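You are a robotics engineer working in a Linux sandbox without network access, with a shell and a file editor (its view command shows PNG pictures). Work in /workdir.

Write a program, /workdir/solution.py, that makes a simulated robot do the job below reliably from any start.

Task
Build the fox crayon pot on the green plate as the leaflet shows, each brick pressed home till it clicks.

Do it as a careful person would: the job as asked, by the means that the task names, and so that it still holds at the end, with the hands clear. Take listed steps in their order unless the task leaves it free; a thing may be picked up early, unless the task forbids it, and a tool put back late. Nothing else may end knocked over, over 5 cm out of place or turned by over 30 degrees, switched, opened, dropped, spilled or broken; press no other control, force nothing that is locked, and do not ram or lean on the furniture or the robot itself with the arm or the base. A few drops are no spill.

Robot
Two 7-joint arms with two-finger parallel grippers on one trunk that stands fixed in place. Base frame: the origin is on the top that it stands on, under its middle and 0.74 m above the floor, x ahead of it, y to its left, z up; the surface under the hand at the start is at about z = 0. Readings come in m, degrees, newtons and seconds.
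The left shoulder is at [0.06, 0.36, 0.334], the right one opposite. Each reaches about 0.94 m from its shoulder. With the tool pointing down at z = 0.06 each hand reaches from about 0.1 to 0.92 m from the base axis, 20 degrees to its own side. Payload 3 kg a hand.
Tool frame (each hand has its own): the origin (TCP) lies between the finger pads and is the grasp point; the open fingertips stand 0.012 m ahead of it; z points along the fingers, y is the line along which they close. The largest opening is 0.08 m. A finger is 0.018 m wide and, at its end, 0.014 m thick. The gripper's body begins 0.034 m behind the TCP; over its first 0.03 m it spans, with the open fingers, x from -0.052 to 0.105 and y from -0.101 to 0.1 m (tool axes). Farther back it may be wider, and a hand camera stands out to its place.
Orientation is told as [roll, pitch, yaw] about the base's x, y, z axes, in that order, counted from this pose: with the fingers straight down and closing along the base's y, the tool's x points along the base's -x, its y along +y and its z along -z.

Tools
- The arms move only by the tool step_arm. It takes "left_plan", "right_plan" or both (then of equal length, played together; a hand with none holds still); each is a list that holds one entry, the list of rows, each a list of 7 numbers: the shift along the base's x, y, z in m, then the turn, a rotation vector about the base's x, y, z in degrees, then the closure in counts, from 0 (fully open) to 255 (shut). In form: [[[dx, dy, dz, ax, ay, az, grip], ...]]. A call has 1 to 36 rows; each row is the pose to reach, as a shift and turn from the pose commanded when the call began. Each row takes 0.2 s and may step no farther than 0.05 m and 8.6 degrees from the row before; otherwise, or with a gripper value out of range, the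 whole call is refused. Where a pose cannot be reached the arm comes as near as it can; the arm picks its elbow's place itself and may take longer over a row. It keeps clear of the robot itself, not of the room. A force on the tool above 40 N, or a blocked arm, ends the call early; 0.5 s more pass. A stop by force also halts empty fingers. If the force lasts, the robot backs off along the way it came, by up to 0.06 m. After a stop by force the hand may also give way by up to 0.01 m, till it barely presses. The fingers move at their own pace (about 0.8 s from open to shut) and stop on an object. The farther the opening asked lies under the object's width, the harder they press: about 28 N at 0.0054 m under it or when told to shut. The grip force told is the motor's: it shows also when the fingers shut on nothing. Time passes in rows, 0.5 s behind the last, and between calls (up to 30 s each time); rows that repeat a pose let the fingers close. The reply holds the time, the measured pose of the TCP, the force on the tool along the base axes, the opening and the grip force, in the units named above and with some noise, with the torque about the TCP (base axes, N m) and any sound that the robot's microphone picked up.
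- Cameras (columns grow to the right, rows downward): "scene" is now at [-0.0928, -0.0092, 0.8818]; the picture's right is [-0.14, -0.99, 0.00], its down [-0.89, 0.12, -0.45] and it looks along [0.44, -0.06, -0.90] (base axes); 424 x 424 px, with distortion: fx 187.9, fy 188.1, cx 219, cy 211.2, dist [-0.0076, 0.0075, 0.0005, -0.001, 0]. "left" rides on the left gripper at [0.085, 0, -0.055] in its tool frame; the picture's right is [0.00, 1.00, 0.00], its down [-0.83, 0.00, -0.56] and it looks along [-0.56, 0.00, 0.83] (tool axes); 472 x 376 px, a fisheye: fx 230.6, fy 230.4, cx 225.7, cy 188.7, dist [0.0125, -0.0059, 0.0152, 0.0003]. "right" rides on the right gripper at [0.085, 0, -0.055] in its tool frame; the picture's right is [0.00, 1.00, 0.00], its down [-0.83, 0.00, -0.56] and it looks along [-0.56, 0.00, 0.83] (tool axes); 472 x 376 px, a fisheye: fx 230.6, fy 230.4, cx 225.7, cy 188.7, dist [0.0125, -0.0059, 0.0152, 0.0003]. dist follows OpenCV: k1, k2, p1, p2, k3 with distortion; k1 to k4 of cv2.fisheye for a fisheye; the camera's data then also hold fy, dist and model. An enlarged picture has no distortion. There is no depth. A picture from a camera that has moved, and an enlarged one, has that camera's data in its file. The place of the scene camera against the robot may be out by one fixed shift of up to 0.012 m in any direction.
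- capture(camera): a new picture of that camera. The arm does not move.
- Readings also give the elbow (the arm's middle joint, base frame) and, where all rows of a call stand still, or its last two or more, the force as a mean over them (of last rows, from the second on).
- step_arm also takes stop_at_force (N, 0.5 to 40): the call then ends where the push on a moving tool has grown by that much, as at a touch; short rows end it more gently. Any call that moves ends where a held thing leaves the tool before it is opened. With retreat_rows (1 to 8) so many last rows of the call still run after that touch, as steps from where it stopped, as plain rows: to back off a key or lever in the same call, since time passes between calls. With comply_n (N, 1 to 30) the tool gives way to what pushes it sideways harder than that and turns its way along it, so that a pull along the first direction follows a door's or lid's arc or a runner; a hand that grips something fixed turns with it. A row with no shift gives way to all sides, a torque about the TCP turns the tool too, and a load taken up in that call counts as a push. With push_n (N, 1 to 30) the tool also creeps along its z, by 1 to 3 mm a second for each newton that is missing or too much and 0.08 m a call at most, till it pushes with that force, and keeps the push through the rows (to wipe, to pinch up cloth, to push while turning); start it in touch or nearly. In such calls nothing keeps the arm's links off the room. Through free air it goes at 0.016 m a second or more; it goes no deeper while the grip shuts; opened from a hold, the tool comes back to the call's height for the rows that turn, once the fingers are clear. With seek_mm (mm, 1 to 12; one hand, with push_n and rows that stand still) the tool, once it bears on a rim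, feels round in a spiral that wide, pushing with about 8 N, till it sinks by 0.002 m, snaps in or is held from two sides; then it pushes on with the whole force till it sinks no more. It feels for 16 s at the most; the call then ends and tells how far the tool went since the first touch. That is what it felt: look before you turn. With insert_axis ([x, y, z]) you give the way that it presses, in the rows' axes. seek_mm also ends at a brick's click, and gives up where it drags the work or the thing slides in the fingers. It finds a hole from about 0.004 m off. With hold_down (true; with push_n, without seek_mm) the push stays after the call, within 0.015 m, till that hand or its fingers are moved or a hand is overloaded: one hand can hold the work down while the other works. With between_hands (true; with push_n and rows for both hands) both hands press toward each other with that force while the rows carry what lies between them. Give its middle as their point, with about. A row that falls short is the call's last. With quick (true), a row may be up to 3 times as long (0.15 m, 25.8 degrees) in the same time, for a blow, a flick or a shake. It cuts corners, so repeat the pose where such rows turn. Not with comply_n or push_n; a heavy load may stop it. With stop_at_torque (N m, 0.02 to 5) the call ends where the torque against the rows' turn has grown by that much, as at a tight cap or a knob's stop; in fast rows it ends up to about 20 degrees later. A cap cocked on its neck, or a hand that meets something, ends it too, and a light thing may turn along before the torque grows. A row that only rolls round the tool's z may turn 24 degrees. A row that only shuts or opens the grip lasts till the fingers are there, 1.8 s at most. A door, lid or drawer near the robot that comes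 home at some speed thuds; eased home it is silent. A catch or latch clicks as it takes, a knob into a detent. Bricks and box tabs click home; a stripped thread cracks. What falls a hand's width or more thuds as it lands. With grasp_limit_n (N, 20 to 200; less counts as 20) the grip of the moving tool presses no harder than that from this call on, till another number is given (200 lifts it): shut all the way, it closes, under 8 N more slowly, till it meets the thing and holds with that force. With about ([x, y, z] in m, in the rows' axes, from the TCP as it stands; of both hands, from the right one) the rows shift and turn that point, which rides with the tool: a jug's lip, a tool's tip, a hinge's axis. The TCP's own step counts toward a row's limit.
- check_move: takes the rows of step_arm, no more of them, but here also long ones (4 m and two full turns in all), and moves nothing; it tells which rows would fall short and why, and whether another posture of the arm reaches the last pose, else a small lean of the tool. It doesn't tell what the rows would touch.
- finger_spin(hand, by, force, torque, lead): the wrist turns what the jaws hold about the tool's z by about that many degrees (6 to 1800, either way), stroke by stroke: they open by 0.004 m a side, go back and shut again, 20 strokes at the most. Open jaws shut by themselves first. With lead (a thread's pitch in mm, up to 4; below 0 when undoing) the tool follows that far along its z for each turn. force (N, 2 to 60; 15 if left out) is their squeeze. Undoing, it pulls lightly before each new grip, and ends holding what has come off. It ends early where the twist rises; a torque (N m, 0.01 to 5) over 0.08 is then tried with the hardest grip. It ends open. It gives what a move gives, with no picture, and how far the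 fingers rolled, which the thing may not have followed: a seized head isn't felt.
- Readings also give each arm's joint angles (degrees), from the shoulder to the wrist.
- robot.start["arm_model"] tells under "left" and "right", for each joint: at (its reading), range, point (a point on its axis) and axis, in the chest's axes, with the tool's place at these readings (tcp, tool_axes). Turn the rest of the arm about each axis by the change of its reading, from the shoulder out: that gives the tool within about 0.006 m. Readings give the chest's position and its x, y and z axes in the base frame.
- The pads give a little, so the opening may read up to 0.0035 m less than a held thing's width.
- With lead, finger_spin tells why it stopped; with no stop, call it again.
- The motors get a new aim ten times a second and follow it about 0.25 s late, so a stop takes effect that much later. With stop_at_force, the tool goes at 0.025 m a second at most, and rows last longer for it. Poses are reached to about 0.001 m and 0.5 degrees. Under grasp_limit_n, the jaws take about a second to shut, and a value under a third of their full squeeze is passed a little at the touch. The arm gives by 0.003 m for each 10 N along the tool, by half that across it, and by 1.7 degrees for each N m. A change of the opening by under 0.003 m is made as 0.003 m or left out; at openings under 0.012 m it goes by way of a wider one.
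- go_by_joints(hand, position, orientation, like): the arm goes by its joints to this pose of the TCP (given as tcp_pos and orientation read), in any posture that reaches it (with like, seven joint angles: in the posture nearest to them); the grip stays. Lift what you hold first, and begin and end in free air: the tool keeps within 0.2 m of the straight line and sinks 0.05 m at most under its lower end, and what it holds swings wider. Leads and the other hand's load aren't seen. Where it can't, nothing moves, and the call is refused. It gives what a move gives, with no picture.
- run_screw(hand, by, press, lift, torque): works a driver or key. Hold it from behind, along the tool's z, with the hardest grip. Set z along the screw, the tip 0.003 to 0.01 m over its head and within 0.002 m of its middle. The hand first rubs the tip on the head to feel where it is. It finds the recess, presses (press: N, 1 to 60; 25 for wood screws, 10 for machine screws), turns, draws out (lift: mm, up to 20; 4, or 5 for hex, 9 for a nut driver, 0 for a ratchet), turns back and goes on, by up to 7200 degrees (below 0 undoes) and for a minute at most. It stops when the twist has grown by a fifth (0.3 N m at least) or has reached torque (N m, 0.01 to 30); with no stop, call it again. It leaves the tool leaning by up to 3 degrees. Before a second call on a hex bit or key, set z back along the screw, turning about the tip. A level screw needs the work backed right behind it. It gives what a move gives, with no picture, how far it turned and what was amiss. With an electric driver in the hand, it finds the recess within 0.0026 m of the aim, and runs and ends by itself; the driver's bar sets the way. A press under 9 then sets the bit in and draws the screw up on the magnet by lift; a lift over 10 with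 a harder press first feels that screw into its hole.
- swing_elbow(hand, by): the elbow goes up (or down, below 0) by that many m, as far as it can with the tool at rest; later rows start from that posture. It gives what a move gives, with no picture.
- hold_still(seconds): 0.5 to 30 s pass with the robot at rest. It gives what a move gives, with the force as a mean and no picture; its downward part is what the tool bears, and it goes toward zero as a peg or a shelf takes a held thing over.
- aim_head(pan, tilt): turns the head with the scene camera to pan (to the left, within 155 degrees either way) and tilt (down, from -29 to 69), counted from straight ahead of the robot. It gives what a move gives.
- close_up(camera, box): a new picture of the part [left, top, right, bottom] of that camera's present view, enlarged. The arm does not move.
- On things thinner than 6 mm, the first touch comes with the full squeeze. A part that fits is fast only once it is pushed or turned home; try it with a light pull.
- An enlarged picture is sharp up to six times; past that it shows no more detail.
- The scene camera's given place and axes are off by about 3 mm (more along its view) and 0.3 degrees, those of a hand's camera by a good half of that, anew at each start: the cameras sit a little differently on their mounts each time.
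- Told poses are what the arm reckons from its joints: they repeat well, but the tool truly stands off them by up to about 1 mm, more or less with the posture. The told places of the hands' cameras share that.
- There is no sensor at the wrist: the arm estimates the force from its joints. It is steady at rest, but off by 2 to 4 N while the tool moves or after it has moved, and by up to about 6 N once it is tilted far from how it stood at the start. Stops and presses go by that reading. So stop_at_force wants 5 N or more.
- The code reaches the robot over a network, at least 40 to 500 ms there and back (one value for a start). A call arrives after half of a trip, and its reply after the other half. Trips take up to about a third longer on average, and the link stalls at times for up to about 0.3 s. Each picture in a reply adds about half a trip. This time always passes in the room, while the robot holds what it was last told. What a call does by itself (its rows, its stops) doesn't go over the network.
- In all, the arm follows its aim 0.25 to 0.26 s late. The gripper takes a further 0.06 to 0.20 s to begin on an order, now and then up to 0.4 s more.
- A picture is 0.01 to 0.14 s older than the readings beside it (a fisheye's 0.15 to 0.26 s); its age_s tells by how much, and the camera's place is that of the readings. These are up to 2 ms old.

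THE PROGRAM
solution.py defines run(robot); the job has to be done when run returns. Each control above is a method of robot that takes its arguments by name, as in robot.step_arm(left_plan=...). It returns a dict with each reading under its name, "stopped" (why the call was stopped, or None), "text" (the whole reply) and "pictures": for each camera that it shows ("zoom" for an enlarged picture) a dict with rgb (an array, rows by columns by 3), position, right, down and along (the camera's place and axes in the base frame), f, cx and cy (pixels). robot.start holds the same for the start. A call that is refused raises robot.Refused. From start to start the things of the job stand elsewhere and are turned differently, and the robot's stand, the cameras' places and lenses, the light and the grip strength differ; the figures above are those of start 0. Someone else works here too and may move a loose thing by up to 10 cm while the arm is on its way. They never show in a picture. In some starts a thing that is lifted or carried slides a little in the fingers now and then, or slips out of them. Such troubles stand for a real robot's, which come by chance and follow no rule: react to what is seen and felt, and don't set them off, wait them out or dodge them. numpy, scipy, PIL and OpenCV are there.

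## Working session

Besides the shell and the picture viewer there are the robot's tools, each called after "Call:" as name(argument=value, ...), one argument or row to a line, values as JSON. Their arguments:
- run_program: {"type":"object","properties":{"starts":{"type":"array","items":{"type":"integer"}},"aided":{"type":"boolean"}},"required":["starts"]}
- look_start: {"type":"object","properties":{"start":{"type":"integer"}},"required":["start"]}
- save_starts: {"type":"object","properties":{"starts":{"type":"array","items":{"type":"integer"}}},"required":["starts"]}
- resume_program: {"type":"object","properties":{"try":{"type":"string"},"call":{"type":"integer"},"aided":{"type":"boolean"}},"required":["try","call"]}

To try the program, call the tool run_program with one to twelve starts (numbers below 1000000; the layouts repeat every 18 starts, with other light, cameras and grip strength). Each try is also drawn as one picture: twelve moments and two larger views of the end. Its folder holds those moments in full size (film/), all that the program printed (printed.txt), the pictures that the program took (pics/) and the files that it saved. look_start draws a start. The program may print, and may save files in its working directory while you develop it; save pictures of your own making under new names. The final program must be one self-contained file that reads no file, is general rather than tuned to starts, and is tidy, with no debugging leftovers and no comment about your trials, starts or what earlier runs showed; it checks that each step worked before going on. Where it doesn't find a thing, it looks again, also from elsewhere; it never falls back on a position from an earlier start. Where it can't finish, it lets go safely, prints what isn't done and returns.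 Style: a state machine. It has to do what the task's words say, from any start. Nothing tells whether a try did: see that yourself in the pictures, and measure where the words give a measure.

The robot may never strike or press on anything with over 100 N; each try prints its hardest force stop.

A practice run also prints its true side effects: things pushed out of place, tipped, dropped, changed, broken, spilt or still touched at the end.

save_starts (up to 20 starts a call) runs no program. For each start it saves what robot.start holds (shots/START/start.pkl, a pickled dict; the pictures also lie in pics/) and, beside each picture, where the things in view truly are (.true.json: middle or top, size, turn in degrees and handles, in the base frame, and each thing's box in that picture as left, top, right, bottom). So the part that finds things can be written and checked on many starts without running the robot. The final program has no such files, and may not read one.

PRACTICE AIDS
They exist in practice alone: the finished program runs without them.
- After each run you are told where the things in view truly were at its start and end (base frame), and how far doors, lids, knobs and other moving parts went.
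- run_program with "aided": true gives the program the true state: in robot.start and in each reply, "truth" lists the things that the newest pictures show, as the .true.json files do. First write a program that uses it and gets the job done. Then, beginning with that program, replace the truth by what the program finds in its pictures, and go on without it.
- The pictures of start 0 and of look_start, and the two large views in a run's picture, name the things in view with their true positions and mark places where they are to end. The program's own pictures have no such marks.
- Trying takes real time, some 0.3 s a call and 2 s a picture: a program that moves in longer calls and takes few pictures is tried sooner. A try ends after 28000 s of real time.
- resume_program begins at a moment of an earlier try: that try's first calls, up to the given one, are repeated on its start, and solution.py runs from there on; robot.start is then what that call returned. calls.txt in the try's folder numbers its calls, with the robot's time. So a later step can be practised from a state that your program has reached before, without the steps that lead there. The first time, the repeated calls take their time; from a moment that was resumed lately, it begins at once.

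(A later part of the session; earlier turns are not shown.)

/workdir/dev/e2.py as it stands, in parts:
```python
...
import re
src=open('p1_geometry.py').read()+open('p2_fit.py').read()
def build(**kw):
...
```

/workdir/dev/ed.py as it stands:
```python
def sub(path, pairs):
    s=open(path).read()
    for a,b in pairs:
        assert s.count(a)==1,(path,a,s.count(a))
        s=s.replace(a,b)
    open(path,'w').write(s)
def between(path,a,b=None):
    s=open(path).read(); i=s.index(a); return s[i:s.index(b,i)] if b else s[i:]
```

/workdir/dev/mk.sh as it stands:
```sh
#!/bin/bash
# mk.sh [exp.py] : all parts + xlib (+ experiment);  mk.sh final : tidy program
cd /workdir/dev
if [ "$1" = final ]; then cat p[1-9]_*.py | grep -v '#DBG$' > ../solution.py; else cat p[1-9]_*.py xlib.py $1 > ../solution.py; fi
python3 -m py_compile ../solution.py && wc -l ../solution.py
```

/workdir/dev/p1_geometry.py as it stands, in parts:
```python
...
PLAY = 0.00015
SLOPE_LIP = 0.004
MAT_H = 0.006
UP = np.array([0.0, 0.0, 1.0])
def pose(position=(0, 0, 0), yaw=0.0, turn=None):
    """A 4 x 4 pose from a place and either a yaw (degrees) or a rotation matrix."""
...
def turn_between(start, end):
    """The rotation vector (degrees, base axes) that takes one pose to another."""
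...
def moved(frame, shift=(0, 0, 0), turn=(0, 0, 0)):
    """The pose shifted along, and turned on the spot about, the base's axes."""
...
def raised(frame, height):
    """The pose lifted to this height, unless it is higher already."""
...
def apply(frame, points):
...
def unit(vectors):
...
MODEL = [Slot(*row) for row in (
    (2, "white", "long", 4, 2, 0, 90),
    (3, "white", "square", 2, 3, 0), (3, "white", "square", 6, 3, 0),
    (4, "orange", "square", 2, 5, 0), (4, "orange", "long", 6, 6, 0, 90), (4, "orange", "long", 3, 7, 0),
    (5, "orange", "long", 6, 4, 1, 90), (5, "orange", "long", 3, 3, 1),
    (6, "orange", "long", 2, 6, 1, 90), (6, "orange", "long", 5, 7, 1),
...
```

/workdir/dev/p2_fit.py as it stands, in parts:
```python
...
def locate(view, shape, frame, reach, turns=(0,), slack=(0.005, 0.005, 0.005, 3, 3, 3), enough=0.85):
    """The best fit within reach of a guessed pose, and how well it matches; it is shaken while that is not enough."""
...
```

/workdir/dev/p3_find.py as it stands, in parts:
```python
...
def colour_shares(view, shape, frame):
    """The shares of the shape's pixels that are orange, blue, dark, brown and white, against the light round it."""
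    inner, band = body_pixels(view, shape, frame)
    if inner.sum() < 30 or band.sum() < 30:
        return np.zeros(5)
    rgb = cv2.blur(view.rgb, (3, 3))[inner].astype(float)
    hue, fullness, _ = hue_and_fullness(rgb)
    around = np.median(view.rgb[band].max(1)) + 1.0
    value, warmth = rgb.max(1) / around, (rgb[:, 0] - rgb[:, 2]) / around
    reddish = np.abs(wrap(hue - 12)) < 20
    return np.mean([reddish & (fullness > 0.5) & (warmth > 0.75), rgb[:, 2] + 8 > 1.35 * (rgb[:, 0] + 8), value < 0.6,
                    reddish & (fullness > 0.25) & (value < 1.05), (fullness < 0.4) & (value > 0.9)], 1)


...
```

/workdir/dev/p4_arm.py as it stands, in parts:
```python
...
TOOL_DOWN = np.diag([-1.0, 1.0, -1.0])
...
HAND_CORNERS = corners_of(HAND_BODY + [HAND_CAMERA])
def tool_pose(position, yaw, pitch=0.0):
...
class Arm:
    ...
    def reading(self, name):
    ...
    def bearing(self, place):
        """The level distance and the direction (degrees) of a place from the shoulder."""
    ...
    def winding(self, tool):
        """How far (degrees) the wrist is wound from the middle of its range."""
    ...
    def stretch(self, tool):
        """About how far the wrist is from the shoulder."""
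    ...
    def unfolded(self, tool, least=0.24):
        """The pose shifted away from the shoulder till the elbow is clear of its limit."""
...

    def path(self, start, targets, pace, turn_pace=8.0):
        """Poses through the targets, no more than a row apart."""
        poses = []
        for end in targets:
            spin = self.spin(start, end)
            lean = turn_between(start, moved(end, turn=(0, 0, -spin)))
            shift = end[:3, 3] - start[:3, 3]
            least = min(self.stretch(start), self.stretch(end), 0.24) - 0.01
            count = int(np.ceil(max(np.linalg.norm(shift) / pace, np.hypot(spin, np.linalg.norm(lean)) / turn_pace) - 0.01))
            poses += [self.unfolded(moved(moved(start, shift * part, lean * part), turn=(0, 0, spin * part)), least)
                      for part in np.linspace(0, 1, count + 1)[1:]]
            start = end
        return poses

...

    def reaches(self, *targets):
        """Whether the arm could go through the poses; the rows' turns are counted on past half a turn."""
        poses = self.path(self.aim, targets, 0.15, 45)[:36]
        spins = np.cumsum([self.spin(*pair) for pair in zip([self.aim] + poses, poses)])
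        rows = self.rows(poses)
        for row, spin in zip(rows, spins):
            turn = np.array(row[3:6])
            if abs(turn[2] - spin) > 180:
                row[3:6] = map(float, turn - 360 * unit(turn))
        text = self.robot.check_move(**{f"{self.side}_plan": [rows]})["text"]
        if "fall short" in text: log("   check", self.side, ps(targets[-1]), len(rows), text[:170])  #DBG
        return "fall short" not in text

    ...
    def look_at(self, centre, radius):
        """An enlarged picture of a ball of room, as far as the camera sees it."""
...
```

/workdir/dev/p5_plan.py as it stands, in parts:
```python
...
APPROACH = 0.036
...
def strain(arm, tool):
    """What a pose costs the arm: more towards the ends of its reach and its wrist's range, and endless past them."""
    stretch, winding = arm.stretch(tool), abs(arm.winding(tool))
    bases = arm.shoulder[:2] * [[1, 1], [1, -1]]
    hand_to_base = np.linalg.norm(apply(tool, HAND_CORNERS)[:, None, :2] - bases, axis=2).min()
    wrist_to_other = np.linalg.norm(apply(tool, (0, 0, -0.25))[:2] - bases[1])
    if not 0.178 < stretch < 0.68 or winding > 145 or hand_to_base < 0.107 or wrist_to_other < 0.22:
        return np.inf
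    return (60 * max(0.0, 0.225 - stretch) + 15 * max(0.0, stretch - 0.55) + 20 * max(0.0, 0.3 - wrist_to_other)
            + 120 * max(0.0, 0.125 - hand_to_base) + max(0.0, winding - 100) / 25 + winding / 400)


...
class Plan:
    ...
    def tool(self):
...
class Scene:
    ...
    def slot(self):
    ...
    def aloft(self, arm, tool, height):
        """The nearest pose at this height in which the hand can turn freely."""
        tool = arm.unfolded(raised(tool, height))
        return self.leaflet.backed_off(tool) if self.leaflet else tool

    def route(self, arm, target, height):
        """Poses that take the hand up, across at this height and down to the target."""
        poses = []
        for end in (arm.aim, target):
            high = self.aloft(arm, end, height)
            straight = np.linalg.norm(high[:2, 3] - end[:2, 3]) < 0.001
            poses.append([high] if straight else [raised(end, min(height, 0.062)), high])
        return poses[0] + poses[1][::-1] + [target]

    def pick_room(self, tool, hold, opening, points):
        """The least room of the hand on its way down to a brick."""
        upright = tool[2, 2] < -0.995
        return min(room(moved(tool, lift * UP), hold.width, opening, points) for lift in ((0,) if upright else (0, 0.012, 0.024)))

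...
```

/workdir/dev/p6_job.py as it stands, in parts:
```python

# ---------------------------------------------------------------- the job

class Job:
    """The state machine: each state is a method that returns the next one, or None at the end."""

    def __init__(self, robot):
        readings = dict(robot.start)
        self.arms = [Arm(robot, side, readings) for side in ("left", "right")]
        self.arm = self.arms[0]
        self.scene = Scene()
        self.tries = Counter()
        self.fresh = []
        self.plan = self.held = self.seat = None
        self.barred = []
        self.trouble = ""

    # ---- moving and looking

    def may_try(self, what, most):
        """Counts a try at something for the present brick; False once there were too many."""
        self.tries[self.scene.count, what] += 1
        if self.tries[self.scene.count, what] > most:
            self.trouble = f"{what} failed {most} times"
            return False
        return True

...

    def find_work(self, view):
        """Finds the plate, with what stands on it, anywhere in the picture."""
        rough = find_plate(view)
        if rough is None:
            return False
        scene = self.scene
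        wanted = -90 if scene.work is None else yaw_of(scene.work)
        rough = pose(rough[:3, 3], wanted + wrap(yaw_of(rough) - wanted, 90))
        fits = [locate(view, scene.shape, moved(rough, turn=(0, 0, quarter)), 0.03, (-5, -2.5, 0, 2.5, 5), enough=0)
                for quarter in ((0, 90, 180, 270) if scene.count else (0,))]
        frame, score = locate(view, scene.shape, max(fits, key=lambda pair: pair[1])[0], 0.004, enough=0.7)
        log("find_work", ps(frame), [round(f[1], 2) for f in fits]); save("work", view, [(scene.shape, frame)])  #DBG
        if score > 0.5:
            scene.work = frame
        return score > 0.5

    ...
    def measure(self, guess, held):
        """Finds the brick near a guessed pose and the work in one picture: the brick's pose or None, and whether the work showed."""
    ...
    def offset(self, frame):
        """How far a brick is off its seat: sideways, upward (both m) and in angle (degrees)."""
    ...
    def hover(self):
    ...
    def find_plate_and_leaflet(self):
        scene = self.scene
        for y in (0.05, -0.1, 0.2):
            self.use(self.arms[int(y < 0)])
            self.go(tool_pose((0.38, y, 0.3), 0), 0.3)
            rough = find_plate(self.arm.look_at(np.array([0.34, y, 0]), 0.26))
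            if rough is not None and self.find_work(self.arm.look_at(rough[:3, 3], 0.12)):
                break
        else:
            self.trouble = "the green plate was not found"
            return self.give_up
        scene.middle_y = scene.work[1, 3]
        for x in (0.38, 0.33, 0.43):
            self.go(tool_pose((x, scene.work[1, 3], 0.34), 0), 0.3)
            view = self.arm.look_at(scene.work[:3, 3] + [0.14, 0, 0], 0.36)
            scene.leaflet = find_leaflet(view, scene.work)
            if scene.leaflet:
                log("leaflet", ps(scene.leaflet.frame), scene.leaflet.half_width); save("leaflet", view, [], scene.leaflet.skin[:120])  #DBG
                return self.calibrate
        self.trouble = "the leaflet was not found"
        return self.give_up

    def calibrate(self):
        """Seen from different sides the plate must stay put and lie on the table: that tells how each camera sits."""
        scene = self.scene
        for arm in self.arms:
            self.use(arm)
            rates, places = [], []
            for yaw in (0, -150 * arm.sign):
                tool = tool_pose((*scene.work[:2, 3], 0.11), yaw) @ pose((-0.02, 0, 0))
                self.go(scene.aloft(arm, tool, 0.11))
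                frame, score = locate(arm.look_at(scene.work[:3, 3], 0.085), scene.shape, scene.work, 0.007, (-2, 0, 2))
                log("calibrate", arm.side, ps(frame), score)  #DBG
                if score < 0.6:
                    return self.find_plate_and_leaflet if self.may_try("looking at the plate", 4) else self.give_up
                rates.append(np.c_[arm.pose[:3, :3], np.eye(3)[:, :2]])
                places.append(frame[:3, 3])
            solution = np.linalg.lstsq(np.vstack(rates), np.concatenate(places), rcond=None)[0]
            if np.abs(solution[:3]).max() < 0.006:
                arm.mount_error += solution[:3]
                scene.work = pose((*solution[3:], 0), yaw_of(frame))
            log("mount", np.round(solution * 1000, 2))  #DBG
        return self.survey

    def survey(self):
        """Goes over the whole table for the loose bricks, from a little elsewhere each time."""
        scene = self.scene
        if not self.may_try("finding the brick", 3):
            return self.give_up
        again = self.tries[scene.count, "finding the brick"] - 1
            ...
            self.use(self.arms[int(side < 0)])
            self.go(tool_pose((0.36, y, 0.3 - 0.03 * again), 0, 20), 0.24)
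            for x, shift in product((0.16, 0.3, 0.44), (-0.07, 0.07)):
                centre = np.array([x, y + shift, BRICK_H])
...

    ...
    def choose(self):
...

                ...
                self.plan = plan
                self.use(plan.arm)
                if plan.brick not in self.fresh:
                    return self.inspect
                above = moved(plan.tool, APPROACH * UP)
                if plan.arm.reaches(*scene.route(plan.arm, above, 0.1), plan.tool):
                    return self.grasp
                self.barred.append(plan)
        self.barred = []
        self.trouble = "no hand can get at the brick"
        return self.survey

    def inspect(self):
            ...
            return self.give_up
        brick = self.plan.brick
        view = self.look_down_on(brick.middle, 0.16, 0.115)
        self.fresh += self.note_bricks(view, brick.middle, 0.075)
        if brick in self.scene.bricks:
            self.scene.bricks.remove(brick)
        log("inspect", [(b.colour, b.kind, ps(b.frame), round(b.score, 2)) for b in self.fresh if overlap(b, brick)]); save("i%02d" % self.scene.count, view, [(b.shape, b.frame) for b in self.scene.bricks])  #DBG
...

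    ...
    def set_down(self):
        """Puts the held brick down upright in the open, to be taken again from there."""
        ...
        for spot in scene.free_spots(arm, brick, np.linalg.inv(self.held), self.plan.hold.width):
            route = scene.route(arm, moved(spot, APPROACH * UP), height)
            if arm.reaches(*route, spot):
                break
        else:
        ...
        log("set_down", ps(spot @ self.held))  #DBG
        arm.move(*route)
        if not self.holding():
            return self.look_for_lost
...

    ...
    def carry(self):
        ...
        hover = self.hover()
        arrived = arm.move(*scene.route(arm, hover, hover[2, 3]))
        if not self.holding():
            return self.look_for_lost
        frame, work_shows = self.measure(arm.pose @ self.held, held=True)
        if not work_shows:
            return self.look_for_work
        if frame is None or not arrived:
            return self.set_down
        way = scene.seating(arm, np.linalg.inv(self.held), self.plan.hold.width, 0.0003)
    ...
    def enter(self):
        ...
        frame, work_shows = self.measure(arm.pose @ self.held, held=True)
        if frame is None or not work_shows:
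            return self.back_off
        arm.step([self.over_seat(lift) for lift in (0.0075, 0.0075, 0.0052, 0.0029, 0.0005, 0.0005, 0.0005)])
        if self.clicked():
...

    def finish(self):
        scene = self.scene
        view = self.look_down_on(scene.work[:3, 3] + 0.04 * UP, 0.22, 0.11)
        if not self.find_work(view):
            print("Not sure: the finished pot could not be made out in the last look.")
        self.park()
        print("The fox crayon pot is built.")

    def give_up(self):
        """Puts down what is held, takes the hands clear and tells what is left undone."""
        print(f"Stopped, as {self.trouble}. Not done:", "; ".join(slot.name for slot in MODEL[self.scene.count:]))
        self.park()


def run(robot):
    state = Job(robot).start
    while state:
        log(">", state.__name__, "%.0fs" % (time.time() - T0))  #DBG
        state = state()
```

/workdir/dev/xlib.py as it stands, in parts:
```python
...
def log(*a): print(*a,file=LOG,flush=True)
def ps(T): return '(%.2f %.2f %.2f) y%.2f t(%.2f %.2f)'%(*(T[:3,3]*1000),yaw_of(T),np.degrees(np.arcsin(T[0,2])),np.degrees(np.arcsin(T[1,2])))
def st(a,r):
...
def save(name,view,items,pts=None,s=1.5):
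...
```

```bash
cd /workdir/dev && cp -r /workdir/dev /tmp/dev_bak_018 && python3 - <<'E'
from ed import *
sub('p1_geometry.py',[("SLOPE_LIP = 0.004","SLOPE_LIP = 0.007")])
sub('p3_find.py',[("""    return np.mean([reddish & (fullness > 0.5) & (warmth > 0.75), rgb[:, 2] + 8 > 1.35 * (rgb[:, 0] + 8), value < 0.6,
""","""    blue = (rgb[:, 2:] + 8 > [1.35, 1.2] * (rgb[:, :2] + 8)).all(1)
    return np.mean([reddish & (fullness > 0.5) & (warmth > 0.75), blue, value < 0.6,
""")])
old=between('p4_arm.py','    def path(self','    def reaches(self')
new='''    def gap_to_other(self, tool):
        """The level way from the other arm's base to this arm's wrist."""
        return (apply(tool, (0, 0, -0.25)) - self.shoulder * [1, -1, 1]) * [1, 1, 0]

    def clear_of_other(self, tool):
        """The pose shifted till the wrist can pass the other arm's shoulder."""
        gap = self.gap_to_other(tool)
        return moved(tool, max(0.0, 0.27 - np.linalg.norm(gap)) * unit(gap))

    def path(self, start, targets, pace, turn_pace=6.9):
        """Poses through the targets, no more than a pace apart."""
        poses = []
        for end in targets:
            spin = self.spin(start, end)
            lean = turn_between(start, moved(end, turn=(0, 0, -spin)))
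            shift = end[:3, 3] - start[:3, 3]
            least = min(self.stretch(start), self.stretch(end), 0.24) - 0.01
            count = int(np.ceil(max(np.linalg.norm(shift) / pace, np.hypot(spin, np.linalg.norm(lean)) / turn_pace) - 0.01))
            poses += [self.unfolded(moved(moved(start, shift * part, lean * part), turn=(0, 0, spin * part)), least)
                      for part in np.linspace(0, 1, count + 1)[1:]]
            start = end
        return poses

    def rows(self, poses):
        return [[*map(float, np.r_[each[:3, 3] - self.aim[:3, 3], turn_between(self.aim, each)]), self.grip] for each in poses]

    def note(self, reply, aim):
        """Takes in the reply to a move toward an aim; False if it was stopped."""
        self.readings.update(reply)
        self.snaps += re.findall("click|pop", str(reply.get("heard")))
        self.aim = self.pose if reply["stopped"] else aim
        st(self, reply)  #DBG
        return not reply["stopped"]

    def step(self, poses, **options):
        """Plays a row for each pose, or more where it is too far for one; False if that was stopped."""
        queue = []
        for start, end in zip([self.aim] + poses, poses):
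            shift, turn = end[:3, 3] - start[:3, 3], turn_between(start, end)
            count = 1 + int(max(np.linalg.norm(shift) / 0.048, np.linalg.norm(turn) / 7.05))
            queue += [moved(start, shift * part, turn * part) for part in np.linspace(0, 1, count + 1)[1:]]
        while queue:
            count = next((i for i, each in enumerate(queue[:36]) if np.linalg.norm(turn_between(self.aim, each)) > 118), 36)
            batch, queue = queue[:count], queue[count:]
            if not self.note(self.robot.step_arm(**{f"{self.side}_plan": [self.rows(batch)]}, **options), batch[-1]):
                return False
        return True

    def arrived(self):
        miss, skew = self.pose[:3, 3] - self.aim[:3, 3], turn_between(self.aim, self.pose)
        there = np.linalg.norm(miss) < 0.003 and np.linalg.norm(skew) < 2
        self.aim = moved(self.aim, 0.3 * miss, 0.3 * skew) if there else self.pose
        return there

    def move(self, *targets, pace=0.04, **options):
        """Goes through the poses in free air and settles; False if it was stopped or fell short."""
        return self.step(self.path(self.aim, targets, pace) + [targets[-1]] * 2, **options) and self.arrived()

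    def move_by_joints(self, tool):
        """Goes to the pose in the posture that has the elbow in line with shoulder and hand; False if it cannot."""
        like = [-self.sign * self.bearing(tool[:3, 3])[1], 0, 0, 130, 0, 55, self.sign * self.winding(tool) - 45]
        angles = Rotation.from_matrix(tool[:3, :3] @ TOOL_DOWN).as_euler("xyz", degrees=True)
        before = self.reading("joint angles"), self.readings["clock"]  #DBG
        try:
            reply = self.robot.go_by_joints(hand=self.side, position=tool[:3, 3].tolist(), orientation=angles.tolist(),
                                            like=[float(angle) for angle in like])
        except self.robot.Refused:
            log("   joints REFUSED", self.side, before)  #DBG
            return False
        log("   joints", self.side, before[0], "->", reply[f"{self.side}_joint angles"], "%.1fs" % (reply["clock"] - before[1]))  #DBG
        return self.note(reply, tool) and self.arrived()

    def straighten(self):
        """Takes out the twist that the upper arm gathers from move to move; the hand must be in free air."""
        if abs(self.reading("joint angles")[2]) > 15:
            self.move_by_joints(self.aim)

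'''
sub('p4_arm.py',[(old,new)])
sub('p5_plan.py',[("""    bases = arm.shoulder[:2] * [[1, 1], [1, -1]]
    hand_to_base = np.linalg.norm(apply(tool, HAND_CORNERS)[:, None, :2] - bases, axis=2).min()
    wrist_to_other = np.linalg.norm(apply(tool, (0, 0, -0.25))[:2] - bases[1])
""","""    bases = arm.shoulder[:2] * [[1, 1], [1, -1]]
    hand_to_base = np.linalg.norm(apply(tool, HAND_CORNERS)[:, None, :2] - bases, axis=2).min()
    wrist_to_other = np.linalg.norm(arm.gap_to_other(tool))
"""),
("        tool = arm.unfolded(raised(tool, height))\n","        tool = arm.clear_of_other(arm.unfolded(raised(tool, height)))\n"),
(between('p5_plan.py','    def route(self','    def pick_room'),'''    def route(self, arm, target, height, *beyond):
        """Poses that take the hand up, across at this height and down to the target, if the arm can go there and beyond."""
        legs = []
        for end in (arm.aim, target):
            high = self.aloft(arm, end, height)
            straight = np.linalg.norm(high[:2, 3] - end[:2, 3]) < 0.001
            legs.append([high] if straight else [raised(end, min(height, 0.062)), high])
        for detour in ([], [tool_pose((0.38, 0.15 * arm.sign, max(height, 0.14)), 0)]):
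            poses = legs[0] + detour + legs[1][::-1] + [target]
            if arm.reaches(*poses, *beyond):
                return poses
        return None

'''),
])
E
grep -n "may_try\|give_up\|trouble" p6_job.py | wc -l
```

```text
27
```

```bash
cd /workdir/dev && python3 - <<'E'
from ed import *
import re
sub('p5_plan.py',[(between('p5_plan.py','    def route(self','    def pick_room'),'''    def climb(self, arm, tool, height):
        """Poses that lead from a pose, straight up at first, to this height."""
        high = self.aloft(arm, tool, height)
        straight = np.linalg.norm(high[:2, 3] - tool[:2, 3]) < 0.001
        return [high] if straight else [raised(tool, min(height, 0.062)), high]

    def route(self, arm, target, height, *beyond):
        """Poses that take the hand up, across at this height and down to the target; None unless it can go there and beyond."""
        for detour in ([], [tool_pose((0.38, 0.15 * arm.sign, max(height, 0.14)), 0)]):
            poses = self.climb(arm, arm.aim, height) + detour + self.climb(arm, target, height)[::-1] + [target]
            if arm.reaches(*poses, *beyond):
                return poses
        return None

''')])
P='p6_job.py'
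s=open(P).read()
s=re.sub(r'        if not self\.may_try\((".*?", \d+)\):\n            return self\.give_up\n',r'        self.attempt(\1)\n',s)
s=re.sub(r'( +)self\.trouble = (".*")\n +return self\.give_up\n',r'\1raise Trouble(\2)\n',s)
open(P,'w').write(s)
sub(P,[('class Job:','''class Trouble(Exception):
    """The job cannot go on; the text says why."""


class Job:'''),
('        self.trouble = ""\n',''),
(between(P,'    def may_try','    def find_work'),'''    def attempt(self, what, most):
        """Counts a try at something for the present brick and tells how many went before."""
        self.tries[self.scene.count, what] += 1
        if self.tries[self.scene.count, what] > most:
            raise Trouble(f"{what} did not work in {most} tries")
        return self.tries[self.scene.count, what] - 1

    def go(self, target, height=None, pace=0.04):
        """Takes the hand across at this height, or else well over the work, to the target; False if it cannot get there."""
        arm, scene = self.arm, self.scene
        height = height or max(scene.top + 0.03, 0.1)
        route = scene.route(arm, target, height)
        if route is None and arm.move(*scene.climb(arm, arm.aim, height), pace=pace):
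            arm.straighten()
            route = scene.route(arm, target, height)
        return route is not None and arm.move(*route, pace=pace)

    def go_high(self, target):
        """Takes the hand to a pose well up in the air, or as near to it as there is room, and rests the arm there."""
        arm, height = self.arm, target[2, 3]
        there = self.go(self.scene.aloft(arm, target, height), min(height, 0.24))
        if there:
            arm.straighten()
        return there

    def park(self):
        """Takes the hand out of the other's way, but no farther out than the mats reach."""
        middle, sign = self.scene.middle_y, self.arm.sign
        y = 0.4 * sign if middle is None else np.clip(middle + 0.53 * sign, -0.55, 0.55)
        rest = tool_pose((0.38, y, 0.4), 0)
        if not (self.go_high(rest) or self.arm.move_by_joints(rest)):
            raise Trouble(f"the {self.arm.side} arm cannot get out of the way")

    def use(self, arm):
        if arm is not self.arm:
            self.park()
            self.arm = arm

    def look_down_on(self, place, height, radius):
        """A picture of a place from about straight above, by the other arm if it lies close to that one's base."""
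        for arm in self.arms:
            if arm.bearing(place)[0] < 0.3 and self.held is None:
                self.use(arm)
        reach, heading = self.arm.bearing(place)
        ahead = np.interp(reach, (0.2, 0.36, 0.6, 0.8), (0.07, 0.03, 0.03, -0.06))
        for more in (0, 0.04 * np.sign(0.5 - reach)):
            spot = apply(pose((*place[:2], height), heading), (ahead + more, 0, 0))
            if self.go_high(tool_pose(spot, heading, np.interp(reach, (0.2, 0.36), (35, 0)))):
                break
        return self.arm.look_at(place, radius)

'''),
("            self.go(tool_pose((0.38, y, 0.3), 0), 0.3)\n","            self.go_high(tool_pose((0.38, y, 0.3), 0))\n"),
("            self.go(tool_pose((x, scene.work[1, 3], 0.34), 0), 0.3)\n","            self.go_high(tool_pose((x, scene.work[1, 3], 0.34), 0))\n"),
("                self.go(scene.aloft(arm, tool, 0.11))\n","                self.go_high(tool)\n"),
("""                    return self.find_plate_and_leaflet if self.may_try("looking at the plate", 4) else self.give_up
""","""                    self.attempt("looking at the plate", 4)
                    return self.find_plate_and_leaflet
"""),
("""        self.attempt("finding the brick", 3)
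        again = self.tries[scene.count, "finding the brick"] - 1
""","""        again = self.attempt("finding the brick", 3)
"""),
("            self.go(tool_pose((0.36, y, 0.3 - 0.03 * again), 0, 20), 0.24)\n","            self.go_high(tool_pose((0.36, y, 0.3 - 0.03 * again), 0, 20))\n"),
("""                self.use(plan.arm)
                if plan.brick not in self.fresh:
                    return self.inspect
                above = moved(plan.tool, APPROACH * UP)
                if plan.arm.reaches(*scene.route(plan.arm, above, 0.1), plan.tool):
                    return self.grasp
""","""                if plan.brick not in self.fresh:
                    return self.inspect
                self.use(plan.arm)
                if scene.route(plan.arm, moved(plan.tool, APPROACH * UP), 0.1, plan.tool):
                    return self.grasp
"""),
("""        self.trouble = "no hand can get at the brick"
""",""),
("""        brick = self.plan.brick
        view = self.look_down_on(brick.middle, 0.16, 0.115)
""","""        brick = self.plan.brick
        if all(arm.bearing(brick.middle)[0] >= 0.3 for arm in self.arms):
            self.use(self.plan.arm)
        view = self.look_down_on(brick.middle, 0.16, 0.115)
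"""),
("""            route = scene.route(arm, moved(spot, APPROACH * UP), height)
            if arm.reaches(*route, spot):
""","""            route = scene.route(arm, moved(spot, APPROACH * UP), height, spot)
            if route:
"""),
("        arm.move(*route)\n","        arm.move(*route, pace=CARRYING_PACE)\n"),
("        arrived = arm.move(*scene.route(arm, hover, hover[2, 3]))\n","        arrived = self.go(hover, hover[2, 3], CARRYING_PACE)\n"),
("""        frame, work_shows = self.measure(arm.pose @ self.held, held=True)
        if not work_shows:
            return self.look_for_work
        if frame is None or not arrived:
""","""        if not arrived:
            self.barred.append(self.plan)
            return self.set_down
        frame, work_shows = self.measure(arm.pose @ self.held, held=True)
        if not work_shows:
            return self.look_for_work
        if frame is None:
"""),
("""        if frame is None or not work_shows:
            return self.back_off
        arm.step([self.over_seat""","""        if frame is None or not work_shows or self.offset(frame)[0] > 0.004 or self.offset(frame)[2] > 4:
            return self.back_off
        arm.step([self.over_seat"""),
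(between(P,'    def finish(self)'),'''    def finish(self):
        scene = self.scene
        view = self.look_down_on(scene.work[:3, 3] + 0.04 * UP, 0.22, 0.11)
        frame, score = locate(view, scene.shape, scene.work, 0.006, enough=0.7)
        log("finish", ps(frame), score); save("finish", view, [(scene.shape, frame)])  #DBG
        self.park()
        print("The fox crayon pot is built." if score > 0.55 else "All bricks are on, but the last look did not bear out the pot.")

    def give_up(self):
        """Puts down what is held and takes the hands clear."""
        if self.held is not None:
            self.set_down()
        self.park()


def run(robot):
    job = Job(robot)
    state = job.start
    while state:
        log(">", state.__name__, "%.0fs" % (time.time() - T0))  #DBG
        try:
            state = state()
        except (Trouble, robot.Refused) as trouble:
            print(f"Stopped, as {trouble}. Not done:", "; ".join(slot.name for slot in MODEL[job.scene.count:]))
            state = None if state == job.give_up else job.give_up
'''),
("# ---------------------------------------------------------------- the job\n","# ---------------------------------------------------------------- the job\n\nCARRYING_PACE = 0.024\n\n"),
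])
E
grep -n "may_try\|self.trouble\|nearer_arm" p6_job.py; ./mk.sh
```

```text
1618 ../solution.py
```

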